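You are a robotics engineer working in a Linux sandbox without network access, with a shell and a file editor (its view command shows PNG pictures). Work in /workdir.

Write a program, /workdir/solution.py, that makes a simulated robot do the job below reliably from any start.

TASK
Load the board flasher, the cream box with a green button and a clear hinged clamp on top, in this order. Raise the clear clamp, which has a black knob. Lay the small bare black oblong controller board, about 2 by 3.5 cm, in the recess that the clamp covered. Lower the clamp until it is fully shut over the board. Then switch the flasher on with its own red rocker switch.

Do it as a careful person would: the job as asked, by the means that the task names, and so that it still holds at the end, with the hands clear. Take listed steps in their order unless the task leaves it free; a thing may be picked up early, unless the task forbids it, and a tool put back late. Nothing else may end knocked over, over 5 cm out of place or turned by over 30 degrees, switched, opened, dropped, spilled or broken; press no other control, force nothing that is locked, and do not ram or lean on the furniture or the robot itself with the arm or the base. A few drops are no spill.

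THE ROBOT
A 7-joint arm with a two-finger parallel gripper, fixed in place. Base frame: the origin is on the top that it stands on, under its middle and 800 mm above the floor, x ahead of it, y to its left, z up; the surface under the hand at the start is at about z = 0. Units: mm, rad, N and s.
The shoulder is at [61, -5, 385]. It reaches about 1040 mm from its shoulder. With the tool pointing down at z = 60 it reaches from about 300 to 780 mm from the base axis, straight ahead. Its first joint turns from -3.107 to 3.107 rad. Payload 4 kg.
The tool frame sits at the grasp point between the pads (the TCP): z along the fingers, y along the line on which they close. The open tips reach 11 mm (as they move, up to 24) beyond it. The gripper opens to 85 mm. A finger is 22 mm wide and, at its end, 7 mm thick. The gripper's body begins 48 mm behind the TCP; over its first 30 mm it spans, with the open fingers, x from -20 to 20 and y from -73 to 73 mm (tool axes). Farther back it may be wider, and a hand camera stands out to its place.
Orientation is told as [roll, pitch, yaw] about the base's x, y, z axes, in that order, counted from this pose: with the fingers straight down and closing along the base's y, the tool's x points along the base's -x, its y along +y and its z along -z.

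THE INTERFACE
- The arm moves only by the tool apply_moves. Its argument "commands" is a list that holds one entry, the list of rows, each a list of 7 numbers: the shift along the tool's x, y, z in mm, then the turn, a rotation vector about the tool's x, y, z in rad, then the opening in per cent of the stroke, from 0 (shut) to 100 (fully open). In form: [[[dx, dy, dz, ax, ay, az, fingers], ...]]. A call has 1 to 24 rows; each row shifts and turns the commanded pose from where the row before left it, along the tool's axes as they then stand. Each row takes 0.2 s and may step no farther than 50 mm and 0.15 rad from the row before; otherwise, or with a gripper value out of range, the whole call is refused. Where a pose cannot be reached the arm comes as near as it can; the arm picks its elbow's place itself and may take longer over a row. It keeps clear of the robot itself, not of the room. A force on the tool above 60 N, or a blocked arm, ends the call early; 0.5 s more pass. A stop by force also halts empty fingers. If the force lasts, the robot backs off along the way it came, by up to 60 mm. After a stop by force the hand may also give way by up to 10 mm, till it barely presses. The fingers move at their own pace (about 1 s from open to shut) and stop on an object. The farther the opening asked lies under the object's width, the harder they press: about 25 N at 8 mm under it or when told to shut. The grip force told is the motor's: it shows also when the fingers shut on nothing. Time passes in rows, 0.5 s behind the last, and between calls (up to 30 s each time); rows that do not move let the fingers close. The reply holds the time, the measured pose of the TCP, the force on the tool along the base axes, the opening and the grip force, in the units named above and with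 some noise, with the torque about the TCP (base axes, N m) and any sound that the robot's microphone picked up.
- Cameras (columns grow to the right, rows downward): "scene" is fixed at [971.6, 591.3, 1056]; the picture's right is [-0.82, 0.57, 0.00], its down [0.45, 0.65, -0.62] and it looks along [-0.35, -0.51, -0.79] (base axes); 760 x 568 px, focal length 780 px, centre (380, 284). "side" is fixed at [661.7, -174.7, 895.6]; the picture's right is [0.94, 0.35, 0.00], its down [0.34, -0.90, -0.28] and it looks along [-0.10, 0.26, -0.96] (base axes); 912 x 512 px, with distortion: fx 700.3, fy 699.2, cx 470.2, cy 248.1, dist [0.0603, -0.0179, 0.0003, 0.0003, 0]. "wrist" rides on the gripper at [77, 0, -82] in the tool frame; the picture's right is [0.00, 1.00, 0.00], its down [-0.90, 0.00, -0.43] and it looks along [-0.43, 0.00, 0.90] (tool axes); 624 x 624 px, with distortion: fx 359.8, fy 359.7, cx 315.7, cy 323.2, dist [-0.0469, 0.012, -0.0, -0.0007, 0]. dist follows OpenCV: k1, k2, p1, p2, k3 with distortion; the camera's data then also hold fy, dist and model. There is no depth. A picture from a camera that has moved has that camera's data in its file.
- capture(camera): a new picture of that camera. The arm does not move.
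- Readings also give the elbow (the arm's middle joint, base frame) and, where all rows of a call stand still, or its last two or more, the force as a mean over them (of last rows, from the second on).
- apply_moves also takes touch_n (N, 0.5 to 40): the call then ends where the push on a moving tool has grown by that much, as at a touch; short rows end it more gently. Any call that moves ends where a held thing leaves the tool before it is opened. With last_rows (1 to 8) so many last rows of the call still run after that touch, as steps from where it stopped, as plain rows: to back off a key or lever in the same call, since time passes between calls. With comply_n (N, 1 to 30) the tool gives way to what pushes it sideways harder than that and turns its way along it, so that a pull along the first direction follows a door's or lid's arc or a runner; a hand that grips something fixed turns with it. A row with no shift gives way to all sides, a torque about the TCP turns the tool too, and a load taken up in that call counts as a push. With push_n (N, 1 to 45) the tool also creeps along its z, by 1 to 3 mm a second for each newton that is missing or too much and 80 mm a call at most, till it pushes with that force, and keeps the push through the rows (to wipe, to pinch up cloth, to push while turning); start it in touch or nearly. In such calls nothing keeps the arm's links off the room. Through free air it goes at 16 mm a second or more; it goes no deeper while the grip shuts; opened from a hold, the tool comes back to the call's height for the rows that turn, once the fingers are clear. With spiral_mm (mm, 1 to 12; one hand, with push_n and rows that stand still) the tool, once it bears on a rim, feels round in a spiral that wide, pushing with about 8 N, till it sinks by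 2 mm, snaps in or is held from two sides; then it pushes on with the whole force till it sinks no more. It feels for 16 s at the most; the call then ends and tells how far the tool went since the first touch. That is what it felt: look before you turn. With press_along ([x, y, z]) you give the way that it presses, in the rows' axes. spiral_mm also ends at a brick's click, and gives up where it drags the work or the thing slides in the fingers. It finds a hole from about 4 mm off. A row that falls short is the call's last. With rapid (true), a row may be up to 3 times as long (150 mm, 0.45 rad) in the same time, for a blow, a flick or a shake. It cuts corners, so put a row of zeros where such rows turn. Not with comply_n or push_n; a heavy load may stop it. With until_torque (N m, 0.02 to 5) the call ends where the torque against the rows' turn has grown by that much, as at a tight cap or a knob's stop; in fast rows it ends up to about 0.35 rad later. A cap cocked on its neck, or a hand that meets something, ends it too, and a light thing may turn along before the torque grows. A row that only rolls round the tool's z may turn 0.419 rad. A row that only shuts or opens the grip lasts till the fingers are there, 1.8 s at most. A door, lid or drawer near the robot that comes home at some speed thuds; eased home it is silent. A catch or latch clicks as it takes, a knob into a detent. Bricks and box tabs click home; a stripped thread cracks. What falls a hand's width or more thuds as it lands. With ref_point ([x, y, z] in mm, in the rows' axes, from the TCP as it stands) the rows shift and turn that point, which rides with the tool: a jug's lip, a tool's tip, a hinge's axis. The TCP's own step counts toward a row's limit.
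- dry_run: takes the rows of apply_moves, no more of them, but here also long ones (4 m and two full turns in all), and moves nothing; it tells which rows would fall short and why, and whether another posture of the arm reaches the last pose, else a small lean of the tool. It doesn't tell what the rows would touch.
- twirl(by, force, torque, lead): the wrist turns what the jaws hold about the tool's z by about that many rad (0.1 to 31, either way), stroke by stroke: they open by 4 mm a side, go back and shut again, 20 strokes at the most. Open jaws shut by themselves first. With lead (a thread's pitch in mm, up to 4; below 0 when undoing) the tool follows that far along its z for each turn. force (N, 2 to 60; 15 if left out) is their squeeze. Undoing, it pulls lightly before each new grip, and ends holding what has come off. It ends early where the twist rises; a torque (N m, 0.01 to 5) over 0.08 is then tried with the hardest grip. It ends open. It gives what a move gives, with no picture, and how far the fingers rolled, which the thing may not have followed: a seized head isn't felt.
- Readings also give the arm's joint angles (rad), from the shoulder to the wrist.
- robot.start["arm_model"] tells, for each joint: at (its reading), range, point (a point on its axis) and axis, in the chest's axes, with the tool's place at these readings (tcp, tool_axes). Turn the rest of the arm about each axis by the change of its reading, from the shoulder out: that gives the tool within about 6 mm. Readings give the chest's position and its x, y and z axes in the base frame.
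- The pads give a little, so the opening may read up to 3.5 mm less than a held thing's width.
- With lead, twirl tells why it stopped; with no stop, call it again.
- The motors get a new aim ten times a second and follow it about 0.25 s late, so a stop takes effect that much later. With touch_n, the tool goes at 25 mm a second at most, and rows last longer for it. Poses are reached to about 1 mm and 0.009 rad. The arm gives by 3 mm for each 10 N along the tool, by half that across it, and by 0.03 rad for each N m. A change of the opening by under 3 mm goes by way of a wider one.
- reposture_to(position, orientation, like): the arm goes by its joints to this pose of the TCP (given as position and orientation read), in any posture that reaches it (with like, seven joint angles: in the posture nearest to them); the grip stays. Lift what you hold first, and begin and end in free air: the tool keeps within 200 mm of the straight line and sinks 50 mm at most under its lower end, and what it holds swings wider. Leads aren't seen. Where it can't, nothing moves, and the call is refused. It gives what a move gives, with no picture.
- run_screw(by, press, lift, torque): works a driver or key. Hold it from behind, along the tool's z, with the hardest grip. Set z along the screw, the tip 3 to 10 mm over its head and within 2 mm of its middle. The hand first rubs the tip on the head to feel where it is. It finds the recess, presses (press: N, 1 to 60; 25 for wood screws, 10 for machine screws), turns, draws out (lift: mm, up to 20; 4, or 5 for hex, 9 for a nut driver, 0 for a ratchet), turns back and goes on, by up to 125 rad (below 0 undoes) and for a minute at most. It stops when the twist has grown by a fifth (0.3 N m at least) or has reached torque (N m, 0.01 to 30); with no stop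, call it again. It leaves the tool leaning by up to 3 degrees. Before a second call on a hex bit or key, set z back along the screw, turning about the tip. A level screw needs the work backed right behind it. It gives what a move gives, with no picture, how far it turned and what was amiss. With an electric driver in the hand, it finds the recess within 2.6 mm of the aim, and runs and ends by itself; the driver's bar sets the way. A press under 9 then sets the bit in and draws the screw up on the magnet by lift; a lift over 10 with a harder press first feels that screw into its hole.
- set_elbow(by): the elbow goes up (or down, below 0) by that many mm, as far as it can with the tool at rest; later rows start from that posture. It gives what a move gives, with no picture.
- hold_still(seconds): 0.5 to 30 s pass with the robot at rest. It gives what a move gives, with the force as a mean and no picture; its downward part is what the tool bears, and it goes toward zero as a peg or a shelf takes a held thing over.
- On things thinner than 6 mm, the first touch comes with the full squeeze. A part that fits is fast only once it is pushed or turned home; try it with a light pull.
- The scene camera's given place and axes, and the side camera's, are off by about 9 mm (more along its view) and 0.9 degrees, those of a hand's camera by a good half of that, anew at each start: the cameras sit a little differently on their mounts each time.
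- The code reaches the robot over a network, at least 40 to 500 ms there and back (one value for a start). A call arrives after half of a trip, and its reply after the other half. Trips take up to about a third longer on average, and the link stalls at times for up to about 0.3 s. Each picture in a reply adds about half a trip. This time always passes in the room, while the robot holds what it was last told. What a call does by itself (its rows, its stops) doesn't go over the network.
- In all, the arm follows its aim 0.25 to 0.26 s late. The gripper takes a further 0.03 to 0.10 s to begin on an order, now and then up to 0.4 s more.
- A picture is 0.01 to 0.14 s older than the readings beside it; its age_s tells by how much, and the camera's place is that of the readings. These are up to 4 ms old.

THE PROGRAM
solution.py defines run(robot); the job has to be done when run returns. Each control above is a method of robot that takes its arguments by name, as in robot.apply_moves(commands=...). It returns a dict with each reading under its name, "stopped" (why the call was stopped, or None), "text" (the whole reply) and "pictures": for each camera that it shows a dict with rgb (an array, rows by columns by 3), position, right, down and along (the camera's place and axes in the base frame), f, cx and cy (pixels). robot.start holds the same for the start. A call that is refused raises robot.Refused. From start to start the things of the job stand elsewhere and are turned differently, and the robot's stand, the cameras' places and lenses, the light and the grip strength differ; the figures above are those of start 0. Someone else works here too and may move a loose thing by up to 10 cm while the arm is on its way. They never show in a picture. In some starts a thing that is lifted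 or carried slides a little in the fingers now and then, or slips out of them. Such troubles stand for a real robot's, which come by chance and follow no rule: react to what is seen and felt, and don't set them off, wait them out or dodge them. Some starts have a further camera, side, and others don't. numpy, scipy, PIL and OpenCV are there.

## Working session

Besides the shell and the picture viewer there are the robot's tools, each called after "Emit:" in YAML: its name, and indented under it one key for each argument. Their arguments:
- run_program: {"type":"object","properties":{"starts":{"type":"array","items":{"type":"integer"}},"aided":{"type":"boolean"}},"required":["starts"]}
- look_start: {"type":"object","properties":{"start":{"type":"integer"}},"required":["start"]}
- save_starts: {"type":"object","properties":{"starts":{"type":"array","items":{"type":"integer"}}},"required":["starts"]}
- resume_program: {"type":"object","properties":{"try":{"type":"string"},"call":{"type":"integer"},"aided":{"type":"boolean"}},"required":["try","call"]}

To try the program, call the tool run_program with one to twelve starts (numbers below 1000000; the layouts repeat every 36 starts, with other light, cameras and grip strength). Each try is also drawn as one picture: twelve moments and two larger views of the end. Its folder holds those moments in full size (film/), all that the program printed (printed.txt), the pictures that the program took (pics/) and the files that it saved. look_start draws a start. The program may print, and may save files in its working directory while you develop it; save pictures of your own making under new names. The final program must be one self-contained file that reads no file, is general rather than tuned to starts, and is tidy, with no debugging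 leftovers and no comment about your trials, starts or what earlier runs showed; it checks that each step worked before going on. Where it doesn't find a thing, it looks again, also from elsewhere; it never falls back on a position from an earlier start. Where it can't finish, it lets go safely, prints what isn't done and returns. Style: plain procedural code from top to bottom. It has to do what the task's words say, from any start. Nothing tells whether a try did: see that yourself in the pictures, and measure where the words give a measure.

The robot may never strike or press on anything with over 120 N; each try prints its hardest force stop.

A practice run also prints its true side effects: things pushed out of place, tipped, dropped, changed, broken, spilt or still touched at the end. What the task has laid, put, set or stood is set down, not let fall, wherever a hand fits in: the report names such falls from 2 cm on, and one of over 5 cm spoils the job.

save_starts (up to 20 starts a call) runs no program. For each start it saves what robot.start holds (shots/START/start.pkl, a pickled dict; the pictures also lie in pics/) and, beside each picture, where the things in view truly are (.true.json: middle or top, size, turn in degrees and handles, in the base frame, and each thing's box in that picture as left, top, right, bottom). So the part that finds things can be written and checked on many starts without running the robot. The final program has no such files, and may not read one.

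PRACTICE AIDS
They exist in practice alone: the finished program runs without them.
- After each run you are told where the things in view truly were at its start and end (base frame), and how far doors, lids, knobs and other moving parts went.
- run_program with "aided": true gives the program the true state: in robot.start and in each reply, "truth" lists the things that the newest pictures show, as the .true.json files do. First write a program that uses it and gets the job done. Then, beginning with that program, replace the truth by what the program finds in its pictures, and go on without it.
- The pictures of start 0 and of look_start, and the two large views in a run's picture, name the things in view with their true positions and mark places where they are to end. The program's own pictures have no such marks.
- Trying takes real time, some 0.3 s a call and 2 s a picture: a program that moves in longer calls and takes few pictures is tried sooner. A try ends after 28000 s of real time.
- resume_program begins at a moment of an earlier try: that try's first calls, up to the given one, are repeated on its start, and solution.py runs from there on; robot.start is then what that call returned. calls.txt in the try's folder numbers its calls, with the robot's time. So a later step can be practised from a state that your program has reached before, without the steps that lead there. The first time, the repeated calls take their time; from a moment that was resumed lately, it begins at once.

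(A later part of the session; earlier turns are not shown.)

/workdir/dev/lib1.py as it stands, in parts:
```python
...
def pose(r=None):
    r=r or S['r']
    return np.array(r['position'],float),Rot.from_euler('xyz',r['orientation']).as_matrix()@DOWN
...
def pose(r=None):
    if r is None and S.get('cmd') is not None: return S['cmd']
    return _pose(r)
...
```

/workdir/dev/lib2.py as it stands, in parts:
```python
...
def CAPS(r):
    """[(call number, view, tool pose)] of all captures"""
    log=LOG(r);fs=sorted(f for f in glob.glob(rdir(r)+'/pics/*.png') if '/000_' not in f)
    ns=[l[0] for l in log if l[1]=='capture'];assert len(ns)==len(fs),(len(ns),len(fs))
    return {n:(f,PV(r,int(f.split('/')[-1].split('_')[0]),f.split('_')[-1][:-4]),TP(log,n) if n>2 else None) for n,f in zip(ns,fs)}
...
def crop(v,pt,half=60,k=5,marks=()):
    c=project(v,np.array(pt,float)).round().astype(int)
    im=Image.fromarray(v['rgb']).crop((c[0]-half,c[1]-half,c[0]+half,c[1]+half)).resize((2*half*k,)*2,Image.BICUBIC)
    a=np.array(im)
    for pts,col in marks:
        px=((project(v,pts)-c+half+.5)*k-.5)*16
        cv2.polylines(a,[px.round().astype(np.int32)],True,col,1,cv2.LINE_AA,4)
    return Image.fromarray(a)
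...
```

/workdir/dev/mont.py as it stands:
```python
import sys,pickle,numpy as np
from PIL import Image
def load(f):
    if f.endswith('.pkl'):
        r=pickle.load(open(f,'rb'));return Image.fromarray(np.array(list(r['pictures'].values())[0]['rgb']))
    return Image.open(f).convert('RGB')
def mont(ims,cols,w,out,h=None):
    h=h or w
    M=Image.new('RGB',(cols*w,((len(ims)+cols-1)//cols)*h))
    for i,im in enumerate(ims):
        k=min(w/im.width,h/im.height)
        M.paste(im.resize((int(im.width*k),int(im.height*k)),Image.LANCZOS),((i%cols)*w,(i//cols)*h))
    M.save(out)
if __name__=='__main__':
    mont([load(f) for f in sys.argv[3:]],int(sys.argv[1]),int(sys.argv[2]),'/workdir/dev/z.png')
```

```bash
cd /workdir; cat > dev/pr.sh <<'E'
#!/bin/bash
sed -e 's/ q\[[^]]*\]//' -e 's/; the commanded pose.*//' -e "s/('switch', -*12.0)//" -e "s/stopped in row [0-9]*: the force on the tool changed.*/TOUCH/" -e "s/  */ /g" /workdir/runs/$1*/log.txt | cut -c1-${2:-200}
E
./dev/pr.sh 010_start5 170 | sed -n '/>> seat_board/,$p' | grep -v spot_b | head -48; echo; ./dev/pr.sh 010_start30 170 | sed -n '/>> seat_board/,$p' | grep -v -e spot_b -e '^>>' -e '^!!' | head -42
```

```text
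>> seat_board
>> pick_board
 = grip_pitch -0.300
>> find_board
 #29 capture ('clamp', 86.4) ('board', 23.0, 0, [535.0, -63.0, 7.0], [5.0, 9.0]) ('nest', [856.0, 90.0, 45.0], -59.0) 
 #30 capture ('clamp', 86.4) ('board', 23.0, 0, [535.0, -63.0, 7.0], [5.0, 9.0]) ('nest', [856.0, 90.0, 45.0], -59.0) 
 #31 t80.2 [551.8, -43.8, 193.1] [-0.005, 0.204, 3.061] F[-0.26, -0.1, -0.11] w85.3 
 #32 capture ('clamp', 86.4) ('board', 23.0, 0, [535.0, -63.0, 7.0], [5.0, 9.0]) ('nest', [856.0, 90.0, 45.0], -59.0) 
 = fit_board ([535.08 -62.71 6.82] rpy [ 2.3 -0.5 22.6] 0.901)
 #33 t88.7 [533.1, -62.1, 65.4] [0.0, -0.299, 1.965] F[0.0, 1.1, 0.5] w25.9 
 #34 capture ('clamp', 86.4) ('board', 23.0, 0, [535.0, -63.0, 7.0], [5.0, 9.0]) ('nest', [856.0, 90.0, 45.0], -59.0) 
 = fit_board ([534.9 -62.57 6.16] rpy [ 0.3 0.4 23. ] 0.853)
 #35 t92.2 [534.6, -61.3, 35.8] [0.0, -0.297, 1.965] F[-0.3, 0.0, -0.8] w25.9 
 #36 t94.2 [534.4, -61.5, 30.8] [0.0, -0.297, 1.967] F[0.3, -0.3, 0.6] w25.9 TOUCH
 #37 t96.0 [534.5, -61.6, 31.2] [0.0, -0.297, 1.965] F[-0.14, -0.32, 1.09] w17.0 
 #38 t97.3 [534.0, -61.4, 55.9] [0.0, -0.297, 1.967] F[-0.3, 0.6, -0.8] w17.0 
 #39 capture ('clamp', 86.4) ('board', 23.0, 0, [534.0, -62.0, 32.0], [29.0, 34.0]) ('nest', [856.0, 90.0, 45.0], -59.0) 
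 = fit_board ([535.4 -64.89 31.77] rpy [-7.6 0.2 22.1] 0.556)
 = board_in_hand [10.66 0.06 21.98] rpy [155.4 0. -89.4]
>> lay_board
 #40 t102.8 [846.2, 88.3, 106.3] [-0.004, -0.417, 0.601] F[0.0, 0.0, 0.3] w0.1 stopped in row 18: the held thing left the tool
!! lay_board stopped in row 18: the held thing left the tool
!! seat_board stopped in row 18: the held thing left the tool
>> let_go
 #41 t104.5 [845.9, 87.9, 105.9] [-0.004, -0.417, 0.601] F[-0.08, 0.14, 0.13] w28.1 
 #42 t106.3 [845.8, 87.6, 174.3] [-0.004, -0.415, 0.601] F[0.3, 0.6, -0.3] w28.1 
>> seat_board
>> pick_board
 = grip_pitch -0.300
>> find_board
 #43 t112.8 [846.2, 88.2, 191.9] [-0.038, 0.262, -3.136] F[-0.1, 0.0, 0.3] w85.0 
 #44 t114.2 [846.5, 87.7, 192.2] [0.0, 0.262, -3.019] F[0.03, -0.09, 0.26] w85.0 
 #45 capture ('clamp', 86.4) ('board', -89.0, 173, [904.0, 74.0, 46.0], [42.0, 51.0]) ('nest', [856.0, 90.0, 45.0], -59.0) 
 = fit_board ([909.52 69.77 0.9 ] rpy [14.6 -2.6 89.3] 0.709)
 #46 t119.7 [897.1, 73.7, 179.2] [-0.054, 0.374, -3.131] F[-0.2, 0.4, 0.1] w26.4 out of reach, approached as far as the arm can: row 4 (row 4: the arm is stretched; short
 #47 capture ('clamp', 86.4) ('board', -89.0, 173, [904.0, 74.0, 46.0], [42.0, 51.0]) ('nest', [856.0, 90.0, 45.0], -59.0) 
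 = fit_board ([901.93 74.39 8.37] rpy [-9.1 -2.7 90.5] 0.672)
 = fit_board ([902.59 74.28 14.18] rpy [-13. -2. 90.7] 0.675)
 = fit_board ([904.69 73.56 48.25] rpy [ 3. -4.7 90.4] 0.870)
!! pick_board the board is no longer where it was
!! seat_board the board is no longer where it was
>> let_go
 #48 t123.8 [897.0, 74.2, 179.2] [-0.054, 0.374, -3.129] F[0.25, -0.2, 0.02] w28.3 
 #49 t126.0 [823.0, 67.0, 270.6] [-0.054, 0.375, -3.129] F[0.1, 0.7, 0.5] w28.3 
>> seat_board
>> pick_board
 = grip_pitch -0.300
>> find_board

 = grip_pitch -0.440
 #60 capture ('clamp', 86.6) ('board', -42.0, 6, [595.0, -87.0, 8.0], [5.0, 11.0]) ('nest', [887.0, 48.0, 46.0], -133.0) 
 #61 capture ('clamp', 86.6) ('board', -42.0, 6, [595.0, -87.0, 8.0], [5.0, 11.0]) ('nest', [887.0, 48.0, 46.0], -133.0) 
 #62 t140.6 [614.6, -77.3, 192.2] [0.004, 0.199, 3.007] F[-0.14, -0.26, -0.36] w85.2 
 #63 capture ('clamp', 86.6) ('board', -42.0, 6, [595.0, -87.0, 8.0], [5.0, 11.0]) ('nest', [887.0, 48.0, 46.0], -133.0) 
 = fit_board ([594.4 -87.16 8.94] rpy [ 0.4 4.8 -41.6] 0.935)
 #64 t150.6 [590.5, -87.0, 66.8] [0.0, -0.438, 0.843] F[-0.4, 0.3, -0.3] w26.4 
 #65 capture ('clamp', 86.6) ('board', -42.0, 6, [595.0, -87.0, 8.0], [5.0, 11.0]) ('nest', [887.0, 48.0, 46.0], -133.0) 
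 = fit_board ([595.14 -86.65 7.42] rpy [ 0. 6.5 -41.8] 0.899)
 #66 t153.8 [592.4, -86.9, 37.1] [-0.002, -0.438, 0.843] F[-0.1, -0.7, 0.4] w26.4 
 #67 t155.6 [593.0, -87.3, 32.6] [0.0, -0.438, 0.843] F[0.4, -1.1, 0.0] w26.4 TOUCH
 #68 t157.4 [593.0, -87.3, 32.6] [0.0, -0.438, 0.843] F[-0.32, 0.24, 0.7] w0.1 
 #69 t158.6 [592.8, -86.7, 56.2] [0.0, -0.438, 0.843] F[-0.1, -1.0, 0.5] w0.1 
 #70 capture ('clamp', 86.6) ('board', -50.0, 0, [599.0, -91.0, 7.0], [5.0, 9.0]) ('nest', [887.0, 48.0, 46.0], -133.0) 
 #71 t160.3 [592.8, -86.9, 56.1] [0.0, -0.438, 0.843] F[0.09, 0.11, 0.29] w28.0 
 #72 t162.3 [592.7, -87.6, 175.5] [-0.002, -0.438, 0.843] F[0.2, 0.3, -0.1] w28.0 
 = grip_pitch -0.440
 #73 t168.2 [603.7, -88.3, 192.1] [-0.002, 0.202, 2.983] F[-0.1, -0.14, -0.24] w85.0 
 #74 capture ('clamp', 86.6) ('board', -50.0, 0, [599.0, -91.0, 7.0], [5.0, 9.0]) ('nest', [887.0, 48.0, 46.0], -133.0) 
 = fit_board ([598.02 -90.85 8.13] rpy [ 0.7 -0.5 -50.1] 0.926)
 #75 t177.4 [590.4, -97.8, 66.4] [0.002, -0.442, 0.688] F[0.0, -0.3, 1.2] w26.1 
 #76 t178.2 [590.0, -97.4, 66.5] [0.002, -0.44, 0.689] F[0.05, 0.06, 0.06] w26.1 
 #77 capture ('clamp', 86.6) ('board', -50.0, 0, [599.0, -91.0, 7.0], [5.0, 9.0]) ('nest', [887.0, 48.0, 46.0], -133.0) 
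 = fit_board ([599.26 -90.36 5.95] rpy [ 0.3 0.4 -49.8] 0.903)
 #78 t181.1 [592.8, -95.0, 35.1] [0.002, -0.44, 0.698] F[0.9, -0.1, 0.0] w26.1 
 #79 t182.6 [593.0, -95.0, 32.5] [0.002, -0.44, 0.698] F[-0.4, -0.8, 1.5] w26.1 TOUCH
 #80 t184.2 [593.0, -95.2, 32.6] [0.002, -0.44, 0.698] F[-0.11, 0.04, 0.92] w0.0 
 #81 t185.2 [595.4, -94.9, 44.2] [-0.002, -0.443, 0.698] F[-0.1, 0.4, 0.2] w0.0 stopped in row 3: the held thing left the tool
 #82 t187.0 [593.9, -95.1, 42.9] [0.002, -0.44, 0.698] F[0.06, 0.01, 0.0] w28.0 
 #83 t189.2 [593.4, -95.9, 174.8] [0.002, -0.44, 0.698] F[-0.2, 0.7, -0.1] w28.0 
 = grip_pitch -0.440
 #84 t195.3 [604.8, -97.5, 192.6] [-0.003, 0.201, 2.974] F[-0.1, -0.16, 0.17] w84.9 
 #85 capture ('clamp', 86.6) ('board', -45.0, 0, [602.0, -93.0, 7.0], [5.0, 9.0]) ('nest', [887.0, 48.0, 46.0], -133.0) 
 = fit_board ([600.91 -93.5 7.88] rpy [ 0.6 -0.6 -45.2] 0.931)
 #86 t204.9 [606.8, -86.9, 65.0] [0.003, -0.442, 0.786] F[-0.2, 0.1, 0.7] w25.9 
 #87 t205.7 [606.7, -86.8, 65.2] [0.002, -0.442, 0.787] F[0.21, -0.25, 0.11] w25.9 
 #88 capture ('clamp', 86.6) ('board', -45.0, 0, [602.0, -93.0, 7.0], [5.0, 9.0]) ('nest', [887.0, 48.0, 46.0], -133.0) 
 = fit_board ([601.91 -93.01 6.3 ] rpy [ -0.2 0.2 -45.1] 0.894)
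 #89 t208.7 [607.8, -85.6, 34.5] [0.002, -0.442, 0.787] F[0.0, -0.8, -0.9] w25.9 
 #90 t210.3 [608.5, -84.9, 32.3] [0.004, -0.442, 0.787] F[-0.2, 0.3, 1.4] w25.9 TOUCH
 #91 t211.9 [608.6, -85.9, 33.1] [0.002, -0.442, 0.787] F[0.11, -0.07, 1.5] w8.7 
 #92 t213.1 [607.4, -86.0, 57.0] [0.004, -0.442, 0.787] F[0.0, 0.5, 0.4] w8.7 
```

```bash
cd /workdir; ./dev/pr.sh 010_start5 150 | sed -n '/>> swing/,/>> find_fl/p' | grep -v fit_; ./dev/pr.sh 010_start30 150 | grep -A9 '>> swing' | grep -v fit_ | cut -c1-110; for s in 25 3; do ./dev/pr.sh 010_start$s/ 150 2>/dev/null; grep -E 'lined|board_on|in_hand|ease_in|clamp_angle' runs/010_start$s/log.txt; done; cd dev; cat > t10.py <<'E'
exec(open('lib2.py').read())
C=CAPS('010_start5');ims=[crop(C[47][1],[904,74,46],50,4),crop(C[45][1],[904,74,46],50,4),crop(C[39][1],[534,-62,32],50,4)]
C=CAPS('010_start30');ims+=[crop(C[77][1],[599,-91,7],66,3)]
C=CAPS('010_start25');ims+=[crop(C[max(C)][1],[935,-75,25],100,2)]
mont(ims,5,380,'z.png')
E
python3 t10.py
```

```text
>> swing_clamp
 #15 t39.6 [822.7, 72.1, 120.9] [-0.042, -0.143, 0.532] F[0.7, 0.1, -1.0] w29.8 
 #16 capture ('clamp', -0.0) ('board', 23.0, 0, [535.0, -63.0, 7.0], [5.0, 9.0]) ('nest', [846.0, 85.0, 45.0], -60.0) 
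 #17 t42.7 [820.8, 72.0, 91.5] [-0.042, -0.143, 0.532] F[0.3, -0.2, -0.1] w29.8 
 #18 t44.5 [820.9, 71.5, 91.1] [-0.042, -0.143, 0.532] F[0.45, -0.32, 0.13] w13.9 
 #19 t49.5 [897.0, 116.1, 147.4] [-0.043, -0.44, 0.546] F[-1.2, -1.5, 1.2] w13.9 
 #20 t51.0 [897.0, 116.2, 145.3] [-0.042, -0.44, 0.546] F[-0.34, -0.09, 0.6] w27.4 
 #21 t52.4 [896.7, 116.2, 179.2] [-0.044, -0.44, 0.546] F[0.4, -0.5, -0.5] w27.4 
>> find_flasher
>> swing_clamp
 #15 t38.0 [859.4, 60.4, 174.0] [0.295, 0.03, -1.707] F[-0.2, -0.2, 0.7] w30.2 
 #16 t40.8 [861.6, 67.2, 118.5] [0.183, -0.209, -0.806] F[0.9, 0.7, 0.1] w30.2 
 #17 capture ('clamp', -0.0) ('board', -42.0, 6, [595.0, -87.0, 8.0], [5.0, 11.0]) ('nest', [884.0, 50.0, 46.0
 #18 t43.9 [861.7, 67.3, 89.1] [0.183, -0.209, -0.808] F[0.6, -0.7, 0.2] w30.2 
 #19 t45.5 [861.8, 67.4, 89.1] [0.185, -0.209, -0.808] F[0.36, 0.22, 0.3] w13.6 
 #20 t50.1 [916.9, 14.3, 147.1] [0.201, -0.503, -0.867] F[-2.9, 3.8, 3.9] w13.6 
 #21 t51.9 [916.9, 14.2, 147.1] [0.2, -0.499, -0.867] F[-0.22, 0.07, 0.14] w27.8 
 #22 t53.1 [919.8, 10.7, 180.3] [0.204, -0.512, -0.869] F[0.4, -0.6, -0.2] w27.8 
--
>> swing_clamp
 #37 t85.8 [899.4, 13.4, 183.3] [0.436, -0.101, -1.716] F[-0.1, -0.4, -0.1] w29.7 
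 #38 t88.4 [917.7, 15.7, 177.2] [0.206, -0.484, -0.848] F[-0.1, -0.4, 0.3] w29.7 
 #39 capture ('clamp', 85.5) ('board', -42.0, 6, [595.0, -87.0, 8.0], [5.0, 11.0]) ('nest', [886.0, 49.0, 46.0
 = spot_flasher (0.907 [889.09 44.18 0. ] rpy [ 0. 0. -135.])
>> find_flasher
 #40 t92.2 [844.2, 80.3, 205.1] [0.25, 0.096, -1.871] F[0.3, 0.06, 0.22] w85.0 
 #41 capture ('clamp', 85.5) ('board', -42.0, 6, [595.0, -87.0, 8.0], [5.0, 11.0]) ('nest', [886.0, 49.0, 46.0
 = clamp_angle (-0.009 1.210)
 = clamp_angle (1.789 0.855)
 = board_in_hand [-3.26  0.56 24.34] rpy [-162.    -2.9  -91.2]
 = board_in_hand [-3.24  0.01 24.37] rpy [-163.5   -0.1  -90. ]
 = board_in_hand [-3.5   0.24 24.3 ] rpy [-163.6   -0.2  -90.2]
 = lined up [-0.05 -0.13 54.65] rpy [ -0.7 -12.3   0.2]
 = board_on_flasher [ 0.32 -0.18 47.14] rpy [-0.9  2.  -0.1]
 = clamp_angle (-0.009 1.199)
 = clamp_angle (0.000 1.103)
 = clamp_angle (1.806 1.076)
 = board_in_hand [-3.66  0.12 23.32] rpy [-168.4   -0.5  -89.4]
 = board_in_hand [-3.87  0.38 23.27] rpy [-168.8    0.1  -89.3]
 = board_in_hand [-3.79  0.28 23.28] rpy [-168.7    0.2  -89.3]
 = lined up [-0.13  0.1  50.54] rpy [-0.1 -0.2  0.3]
 = board_on_flasher [-0.28  0.54 48.25] rpy [ 1.9  0.9 -0.1]
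>> ease_in
 = board_on_flasher [-0.46 -0.17 48.56] rpy [0.  0.5 0.3]
>> ease_in
 = board_on_flasher [-0.36 -0.35 48.71] rpy [-0.2  0.7  0.1]
>> ease_in
 = board_on_flasher [ 0.46 -0.19 47.54] rpy [-0.1  0.8  0.1]
 = clamp_angle (0.000 1.063)
 = clamp_angle (-0.009 1.059)
 = clamp_angle (0.000 1.028)
 = clamp_angle (0.000 1.044)
 = clamp_angle (-0.009 1.056)
 = clamp_angle (0.000 1.066)
```

View /workdir/dev/z.png

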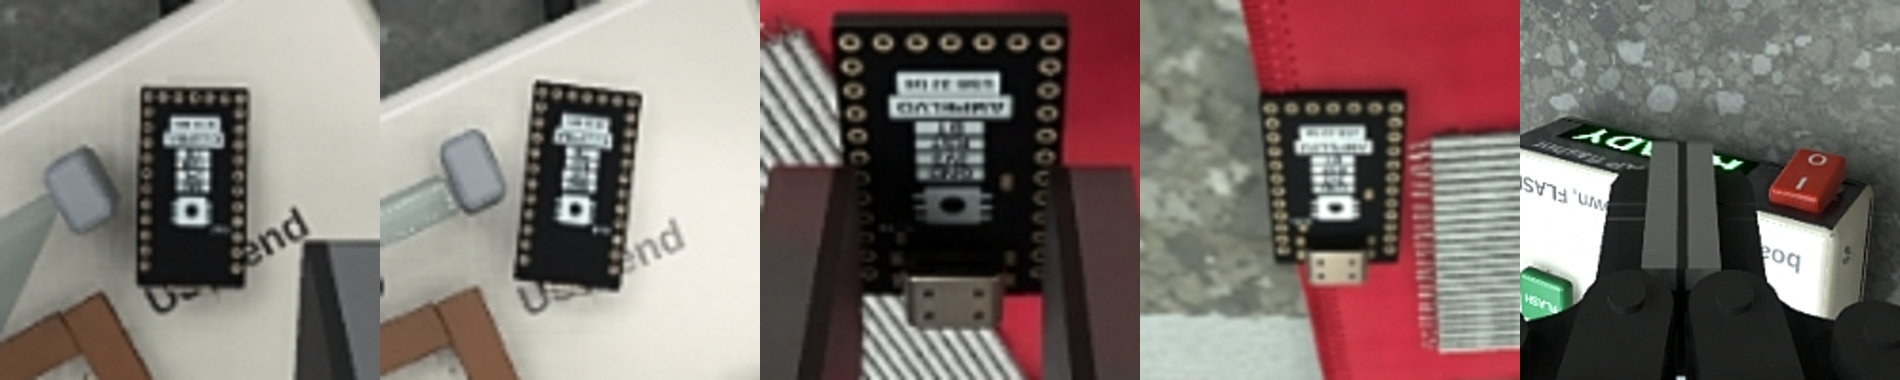

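```bash
cd /workdir/dev && ls && cat mk.sh && cat p1_head.py
```

```text
devwrap.py
kin.py
lib0.py
lib1.py
lib2.py
m0.png
m1.png
m2.png
m21.npy
mk.sh
mont.py
p1_head.py
p2_see.py
p3_move.py
p4_main.py
pr.sh
sets.pkl
t1.py
t10.py
t11.py
t12.py
t2.py
t3.py
t4.py
t5.py
t6.py
t7.py
t8.py
t9.py
truth.py
vis0.py
x1.py
x2.py
x3.py
z.png
z2.png
#!/bin/bash
cd /workdir/dev; cat p1_head.py p2_see.py p3_move.py ${MAIN:-p4_main.py} > ../solution.py; [ "$1" = clean ] || cat devwrap.py >> ../solution.py; python3 -m py_compile ../solution.py && rm -rf ../__pycache__
"""Load the board flasher: raise the clamp, seat the controller board, shut the clamp, switch on.

Lengths are in mm. A pose is a pair (position, rotation matrix) in the base frame.
Flasher frame: the origin is on the bench under the middle of the recess, Y points to the hinge, Z up.
Board frame: the origin is in the middle of its printed face, Y points to the USB socket, Z out of the face.
"""
import contextlib
import functools
import itertools

import cv2
import numpy as np
from scipy.ndimage import gaussian_filter, map_coordinates
from scipy.optimize import least_squares
from scipy.spatial.transform import Rotation

# The flasher, in its own frame.
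TOP_Z = 45.3
RIM_Z = 48.3
BUTTON = np.array([55.0, -20.0, 50.0])
HINGE = np.array([0.0, 42.0, 56.3])
KNOB_FROM_HINGE = np.array([0.0, -71.0, 15.0])
KNOB_RADIUS = 7.0
CLAMP_OPEN = np.radians(105)
ROCKER_TOP = np.array([-23.5, -77.0, 31.0])
DISPLAY = np.array([28.0, -70.0, 22.0])

# The board.
BOARD_WIDTH = 17.8
BOARD_LENGTH = 33.0
BOARD_THICKNESS = 1.6
SEAT = np.array([0.0, 0.0, TOP_Z + BOARD_THICKNESS])

# The hand and the arm.
TIP = 23.2
FINGER_HALF_WIDTH = 11.0
FINGER_THICKNESS = 7.0
STROKE = 85.0
CLEAR_Z = 175.0
CAMERA_IN_TOOL = np.array([77.0, 0.0, -82.0])
CAMERA_TILT = 0.445
DOWN = np.diag([-1.0, 1.0, -1.0])
EX, EY, EZ = np.eye(3)

state = {}


class Setback(Exception):
    """A step did not work out."""


# ---------------------------------------------------------------- geometry

def turn(vector):
    return Rotation.from_rotvec(vector).as_matrix()


def turn_vector(matrix):
    return Rotation.from_matrix(matrix).as_rotvec()


def wrap(angle):
    return (angle + np.pi) % (2 * np.pi) - np.pi


def heading(vector):
    return np.arctan2(vector[1], vector[0])


def to_base(pose, points):
    return pose[0] + np.asarray(points, float) @ pose[1].T


def to_local(pose, points):
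    return (np.asarray(points, float) - pose[0]) @ pose[1]


def compose(outer, inner):
    return to_base(outer, inner[0]), outer[1] @ inner[1]


def inverse(pose):
    return -pose[0] @ pose[1], pose[1].T


def grid(xs, ys, z):
    x, y = np.meshgrid(xs, ys)
    return np.stack([x, y, np.full(x.shape, float(z))], axis=-1)


def knob_point(angle):
    """The middle of the knob in the flasher's frame, with the clamp raised by that angle."""
    return HINGE + turn(-angle * EX) @ KNOB_FROM_HINGE


# ---------------------------------------------------------------- cameras

def make_view(picture, tool):
    """A picture with its camera's data; the tool's pose is given for the wrist camera and None for a fixed one."""
    rgb = np.ascontiguousarray(picture["rgb"], dtype=np.uint8)
    axes = np.array([picture["right"], picture["down"], picture["along"]], float).T
    return {
        "rgb": rgb,
        "grey": cv2.cvtColor(rgb, cv2.COLOR_RGB2GRAY).astype(float),
        "white": rgb.min(axis=2).astype(float),
        "pose": (np.array(picture["position"], float), Rotation.from_matrix(axes).as_matrix()),
        "focal": np.array([picture["f"], picture.get("fy", picture["f"])], float),
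        "centre": np.array([picture["cx"], picture["cy"]], float) - 0.5,
        "dist": np.array(picture.get("dist", np.zeros(5)), float),
        "tool": tool,
    }


def camera_pose(view, mount=None):
    """The camera's pose, corrected for the way the wrist camera sits on its mount."""
    if view["tool"] is None:
        return view["pose"]
    mount = state["mount"] if mount is None else mount
    position, axes = compose(view["pose"], (mount[:3], turn(mount[3:])))
    return position + state["camera_shift"], axes


def project(view, points):
    local = to_local(camera_pose(view), points)
    flat = np.clip(local[..., :2] / np.maximum(local[..., 2:], 1.0), -1.5, 1.5)
    x, y = flat[..., 0], flat[..., 1]
    k1, k2, p1, p2, k3 = view["dist"]
    r2 = x * x + y * y
    gain = 1 + r2 * (k1 + r2 * (k2 + r2 * k3))
    bent = np.stack([x * gain + 2 * p1 * x * y + p2 * (r2 + 2 * x * x),
                     y * gain + p1 * (r2 + 2 * y * y) + 2 * p2 * x * y], axis=-1)
    return bent * view["focal"] + view["centre"]


def sight_lines(view, pixels):
    """Unit vectors through these pixels, in the camera's axes."""
    bent = (np.asarray(pixels, float).reshape(-1, 1, 2) - view["centre"]) / view["focal"]
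    flat = cv2.undistortPoints(bent, np.eye(3), view["dist"]).reshape(-1, 2)
    lines = np.c_[flat, np.ones(len(flat))]
    return lines / np.linalg.norm(lines, axis=1, keepdims=True)


def on_level(view, pixels, z):
    origin, axes = camera_pose(view)
    lines = sight_lines(view, pixels) @ axes.T
    return origin + lines * ((z - origin[2]) / np.minimum(lines[:, 2:], -0.05))


def in_picture(view, pixels):
    height, width = view["grey"].shape
    return np.all((pixels > 1) & (pixels < [width - 2, height - 2]), axis=-1)


def sample(image, pixels):
    return map_coordinates(image, [pixels[..., 1], pixels[..., 0]], order=1, mode="nearest")


def pixel_size(view, point):
    return np.linalg.norm(camera_pose(view)[0] - point) / view["focal"][0]


def ray_gaps(pair, mount):
    """For matched features of two views: by how many pixels the rays miss, and at what height they meet."""
    view_a, view_b, lines_a, lines_b = pair
    (origin_a, axes_a), (origin_b, axes_b) = camera_pose(view_a, mount), camera_pose(view_b, mount)
    a, b, base = lines_a @ axes_a.T, lines_b @ axes_b.T, origin_b - origin_a
    normal = np.cross(a, b)
    sine = np.linalg.norm(normal, axis=1) + 1e-9
    normal /= sine[:, None]
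    range_a = np.sum(np.cross(base, b) * normal, axis=1) / sine
    range_b = np.sum(np.cross(base, a) * normal, axis=1) / sine
    return normal @ base / np.hypot(range_a, range_b) * view_a["focal"][0], origin_a[2] + a[:, 2] * range_a


def calibrate_mount(views):
    """Find how the wrist camera sits on its mount from the bench's texture in several views."""
    sift = cv2.SIFT_create(2000, contrastThreshold=0.015, enable_precise_upscale=True)
    for view in views:
        if "features" not in view:
            points, descriptors = sift.detectAndCompute(view["grey"].astype(np.uint8), None)
            view["features"] = sight_lines(view, [p.pt for p in points]), descriptors
    pairs = []
    for view_a, view_b in itertools.combinations(views, 2):
        (lines_a, marks_a), (lines_b, marks_b) = view_a["features"], view_b["features"]
        matches = [(m.queryIdx, m.trainIdx) for m, runner_up in cv2.BFMatcher().knnMatch(marks_a, marks_b, k=2)
                   if m.distance < 0.75 * runner_up.distance]
        if len(matches) < 20:
            continue
        a, b = np.array(matches).T
        gaps, heights = ray_gaps((view_a, view_b, lines_a[a], lines_b[b]), state["mount"])
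        likely = np.flatnonzero((np.abs(gaps) < 30) & (np.abs(heights - 20) < 80))
        if len(likely) >= 20:
            likely = likely[::len(likely) // 250 + 1]
            pairs.append((view_a, view_b, lines_a[a[likely]], lines_b[b[likely]]))
    if len(pairs) < 3:
        return False
    mount = state["mount"]
    for tolerance in (5.0, 1.0, 0.3):
        fit = least_squares(lambda m: np.concatenate([ray_gaps(pair, m)[0] for pair in pairs]), mount,
                            loss="cauchy", f_scale=tolerance, x_scale=[1, 1, 1, 0.003, 0.003, 0.003])
        mount = fit.x
    if np.median(np.abs(fit.fun)) > 0.6:
        return False
    state["mount"] = mount
    state["camera_shift"] = np.mean([to_base(view["tool"], CAMERA_IN_TOOL) - view["pose"][0] for view in views], axis=0)
    return True
```

```bash
cd /workdir/dev && cat p2_see.py
```

```text
# ---------------------------------------------------------------- seeing the flasher

def spot_flasher(view):
    """Rough pose of the cream top around a green button as (score, pose); the score is 0 if none shows."""
    red, green, blue = np.moveaxis(cv2.GaussianBlur(view["rgb"], (0, 0), 0.8).astype(float), 2, 0)
    greenish = (green > 1.22 * red + 5) & (green > 1.08 * blue + 5)
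    count, _, stats, middles = cv2.connectedComponentsWithStats(greenish.astype(np.uint8))
    points = grid(np.arange(-56, 97, 8), np.arange(-86, 77, 8), TOP_Z).reshape(-1, 3)
    outside = np.max(np.abs(points[:, :2] - [20, -5]) - [60, 65], axis=1)
    under_clamp = (np.abs(points[:, 0]) < 26) & (np.abs(points[:, 1] - 5) < 50)
    on_top = (outside < -2) & ~under_clamp & (np.linalg.norm(points - BUTTON, axis=1) > 15)
    ring = np.array([17 * turn(a * EZ) @ EX for a in np.arange(0, 6.28, 0.4)]) - [0, 0, 5]
    best = 0.0, None
    for blob in range(1, count):
        button = on_level(view, middles[blob], BUTTON[2])[0]
        area = stats[blob, cv2.CC_STAT_AREA] * pixel_size(view, button) ** 2
        cream = np.median(sample(view["white"], project(view, button + ring)))
        if not 90 < area < 1100 or cream < 1.25 * np.median(view["white"]):
            continue
        for yaw in np.radians(np.arange(0, 360, 3)):
            pose = button - turn(yaw * EZ) @ BUTTON, turn(yaw * EZ)
            pixels = project(view, to_base(pose, points))
            seen = in_picture(view, pixels)
            if np.mean(seen[on_top]) < 0.4 or not np.any(seen & (outside > 2)):
                continue
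            bright = np.clip((sample(view["white"], pixels) / cream - 0.6) / 0.25, 0, 1)
            score = bright[seen & on_top].mean() - bright[seen & (outside > 2)].mean()
            if score > best[0]:
                best = score, pose
    return best


def walls(x0, x1, y0, y1, top, foot, inset, darker, facing=1):
    """Points along the four walls of an upright block (or, with facing -1, of a hollow).

    A row holds x, y, the way the wall faces (x, y), the heights of its top and its foot, and
    +1 or -1 as the picture gets darker or brighter that way. A foot of nan gives no contrast.
    """
    rows = []
    for x in np.arange(x0 + inset, x1 - inset + 0.1, (x1 - x0 - 2 * inset) / 11):
        rows += [(x, y0, 0, -facing), (x, y1, 0, facing)]
    for y in np.arange(y0 + inset, y1 - inset + 0.1, (y1 - y0 - 2 * inset) / 11):
        rows += [(x0, y, -facing, 0), (x1, y, facing, 0)]
    return np.array([row + (top, foot, darker) for row in rows])


def case_walls():
    case = walls(-39.1, 79.05, -68.85, 59.15, TOP_Z - 0.7, np.nan, 8, 1)
    case[case[:, 3] == -1, 5] = TOP_Z - 1.5
    return np.vstack([case, walls(45.4, 64.9, -28.7, -11.1, BUTTON[2] - 0.5, TOP_Z, 3, -1)])


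def nest_walls():
    frame = walls(-17.45, 17.45, -24.95, 25.0, RIM_Z, TOP_Z, 2, -1)
    frame[(frame[:, 3] == 1) & (np.abs(frame[:, 0]) < 9.5), 1] += 0.5
    return np.vstack([frame, walls(-9.5, 9.5, -17.1, 17.7, RIM_Z, TOP_Z, 2, -1, facing=-1)])


def find_edges(view, pose, model, reach):
    """Look across each wall's outline for the step in whiteness; gives model points, pixels and directions."""
    facing = np.c_[model[:, 2:4], np.zeros(len(model))]
    points = model[:, [0, 1, 4]]
    shows = np.sum((to_local(pose, camera_pose(view)[0]) - points) * facing, axis=1) > 0
    points[shows, 2] = model[shows, 5]
    usable = np.isfinite(points[:, 2])
    points, facing, darker = points[usable], facing[usable], model[usable, 6]
    pixels = project(view, to_base(pose, points))
    along = project(view, to_base(pose, points + np.cross(EZ, facing))) - pixels
    along /= np.linalg.norm(along, axis=1, keepdims=True)
    across = along[:, ::-1] * [1, -1]
    across *= np.sign(np.sum(across * (project(view, to_base(pose, points + facing)) - pixels), axis=1))[:, None]
    span = reach / pixel_size(view, pose[0] + TOP_Z * EZ) + 1.5
    steps = np.arange(-span, span, 0.1)
    line = pixels[:, None] + across[:, None] * steps[:, None]
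    profile = np.mean([sample(view["white"], line + along[:, None] * k) for k in (-1.5, -0.5, 0.5, 1.5)], axis=0)
    slope = -darker[:, None] * gaussian_filter(profile, (0, 6), order=(0, 1), mode="nearest") * 10
    peak = slope.argmax(axis=1)
    good = (slope.max(axis=1) > 8) & (peak > 5) & (peak < len(steps) - 6) & in_picture(view, pixels)
    return points[good], (pixels + across * steps[peak, None])[good], across[good], len(points)


def fit_flasher(views, pose, model, reaches):
    """Refine the flasher's pose on its edges. Gives the pose and the share of the edges that agree."""
    height_weight = 0.3 if len(views) > 1 else 100.0

    def posed(x):
        return x[:3], turn(x[3] * EZ)

    def misses(x):
        gaps = [np.sum((project(view, to_base(posed(x), points)) - pixels) * across, axis=1)
                for view, (points, pixels, across, _) in zip(views, edges)]
        return np.concatenate(gaps + [[height_weight * (x[2] - pose[0][2])]])

    x = np.r_[pose[0], heading(pose[1][:, 0])]
    for reach in reaches:
        edges = [find_edges(view, posed(x), model, reach) for view in views]
        x = least_squares(misses, x, loss="cauchy", f_scale=0.4 * reach, x_scale=[1, 1, 1, 0.02]).x
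    return posed(x), np.sum(np.abs(misses(x)) < 1.2) / sum(edge[3] for edge in edges)


def clamp_angle(views, flasher):
    """The clamp's angle: where on its arc the knob shows as a dark disc in all views."""
    angles = np.radians(np.arange(-3, 109, 0.5))
    knobs = to_base(flasher, [knob_point(angle) for angle in angles])
    circle = np.array([[np.cos(a), np.sin(a), 0] for a in np.arange(0, 6.28, 0.26)])
    scores = np.zeros(len(angles))
    for view in views:
        shade = np.log(view["grey"] + 15)
        rim = circle @ camera_pose(view)[1].T
        inner, outer = (np.mean([sample(shade, project(view, knobs[:, None] + r * rim)) for r in radii], axis=(0, 2))
                        for radii in ((2, 4, 5, 6), (7.5, 8.5, 9.5)))
        scores += (outer - inner) / len(views)
    return angles[scores.argmax()], scores.max()


def display_is_lit(view, flasher):
    """The display on the front shows green letters once the flasher is on."""
    points = DISPLAY + grid(np.arange(-26, 26, 0.4), np.arange(-9, 9, 0.4), 0)[..., [0, 2, 1]]
    pixels = project(view, to_base(flasher, points))
    red, green, blue = (sample(layer.astype(float), pixels) for layer in np.moveaxis(view["rgb"], 2, 0))
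    return np.mean((green > 1.15 * red + 12) & (green > 1.05 * blue + 5)) > 0.05


# ---------------------------------------------------------------- seeing the board

@functools.cache
def board_layers(blur):
    """Maps of the white print and of the gold pads on the board's face, at ten cells a mm."""
    x, y = np.meshgrid(np.arange(-14, 14.01, 0.1), np.arange(-22, 22.01, 0.1))
    white = np.zeros(x.shape)
    for half_width, y0, y1, shade in ((3.0, 1.3, 6.3, 1.0), (2.9, -6.5, 0.8, 0.8),
                                      (5.0, -9.3, -6.7, 0.85), (4.25, -11.9, -9.3, 0.8)):
        white[(np.abs(x) < half_width) & (y > y0) & (y <= y1)] = shade
    white[np.hypot(x, y - 3.8) < 1.1] = 0
    gold = np.zeros(x.shape)
    pads = [(side * 3, row) for side in (-1, 1) for row in range(12)] + [(column, 0) for column in range(-2, 3)]
    for column, row in pads:
        gold[np.hypot(x - 2.54 * column, y + 14.9 - 2.54 * row) < 0.95] = 1
    return gaussian_filter(white, 10 * blur), gaussian_filter(gold, 10 * blur)


def board_print(points, blur):
    """How much white print and how much gold pad the board's face shows at these points."""
    return [sample(layer, 10 * (points[..., :2] + [14, 22])) for layer in board_layers(round(blur, 1))]


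def off_socket(points):
    """The USB socket is left out: it stands above the face and its shine changes."""
    return (np.abs(points[..., 0]) > 6.0) | (points[..., 1] < 7.0)


def spot_boards(view, z, middle, radius, count):
    """The most board-like places on a level near a point, best first, as (score, pose)."""
    size = pixel_size(view, np.r_[middle[:2], z])
    step = np.clip(size, 0.8, 1.2)
    offsets = np.arange(-radius, radius, step)
    places = grid(middle[0] + offsets, middle[1] + offsets, z)
    pixels = project(view, places).astype(np.float32)
    shade = np.sqrt(view["rgb"].max(axis=2).astype(np.float32))
    shade = cv2.GaussianBlur(shade, (0, 0), 0.5 * step / size)
    flat = cv2.remap(shade, pixels[..., 0], pixels[..., 1], cv2.INTER_LINEAR, borderMode=cv2.BORDER_REPLICATE)
    half = int(21.6 / step)
    patch = grid(np.arange(-half, half + 1) * step, np.arange(-half, half + 1) * step, 0)
    yaws = np.radians(np.arange(0, 360, 7.5))
    local = np.array([patch @ turn(yaw * EZ) for yaw in yaws])
    white, gold = board_print(local, 0.8)
    outside = np.max(np.abs(local[..., :2]) - [BOARD_WIDTH / 2, BOARD_LENGTH / 2], axis=-1)
    looks = (np.sqrt(white + 0.35 * gold + 0.6 * np.clip(outside / 1.6 + 0.5, 0, 1) + 0.05)).astype(np.float32)
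    masks = ((outside < 2) & off_socket(local)).astype(np.float32)
    scores = np.array([cv2.matchTemplate(flat, look, cv2.TM_CCOEFF_NORMED, mask=mask)
                       for look, mask in zip(looks, masks)])
    scores[~np.isfinite(scores) | (scores > 1)] = 0
    best = scores.max(axis=0) * in_picture(view, pixels)[half:-half, half:-half]
    found = []
    for _ in range(count):
        row, column = np.unravel_index(best.argmax(), best.shape)
        yaw = yaws[scores[:, row, column].argmax()]
        found.append((best[row, column], (places[row + half, column + half], turn(yaw * EZ))))
        cv2.circle(best, (int(column), int(row)), half, 0, -1)
    return found


def fit_board(views, pose, slack):
    """Refine the board's pose on its print and pads. Gives the pose and how alike they look (0 to 1).

    The slack tells how far (mm) its height and how far (rad) its tilt may be off the given pose.
    """
    def posed(x):
        return compose(pose, (x[:3], turn(x[3:])))

    def prepared(blur):
        spacing = max(0.4, blur)
        points = grid(np.arange(-8.4, 8.5, spacing), np.arange(-16, 14.5, spacing), 0).reshape(-1, 3)
        points = points[off_socket(points)]
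        layers = []
        for view in views:
            size = pixel_size(view, pose[0])
            white, gold = board_print(points, np.hypot(blur, 0.75 * size))
            basis = np.linalg.qr(np.c_[white, gold, np.ones(len(points))])[0]
            layers.append((view, points, gaussian_filter(view["grey"], blur / size), basis))
        return layers

    def unexplained(x, layers):
        parts = []
        for view, points, image, basis in layers:
            seen = sample(image, project(view, to_base(posed(x), points)))
            seen = (seen - seen.mean() + 1e-3) / (seen.std() + 1e-3)
            parts.append(seen - basis @ (basis.T @ seen))
        return np.concatenate(parts)

    def misses(x, layers):
        return np.r_[unexplained(x, layers), x[2] / slack[0], x[3:5] / slack[1]]

    coarse, fine = prepared(0.7), prepared(0.0)
    guesses = [np.array([x, y, 0, 0, 0, yaw]) for x in np.arange(-2, 2.1) for y in np.arange(-4, 4.1)
               for yaw in (-0.06, 0, 0.06)]
    best = min(guesses, key=lambda x: np.sum(unexplained(x, coarse) ** 2))
    for layers in (coarse, fine):
        best += least_squares(lambda x: misses(best + x, layers), np.zeros(6), max_nfev=20,
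                              x_scale=[1, 1, 1, 0.05, 0.05, 0.05]).x
    return posed(best), 1 - np.mean(unexplained(best, fine) ** 2)
```

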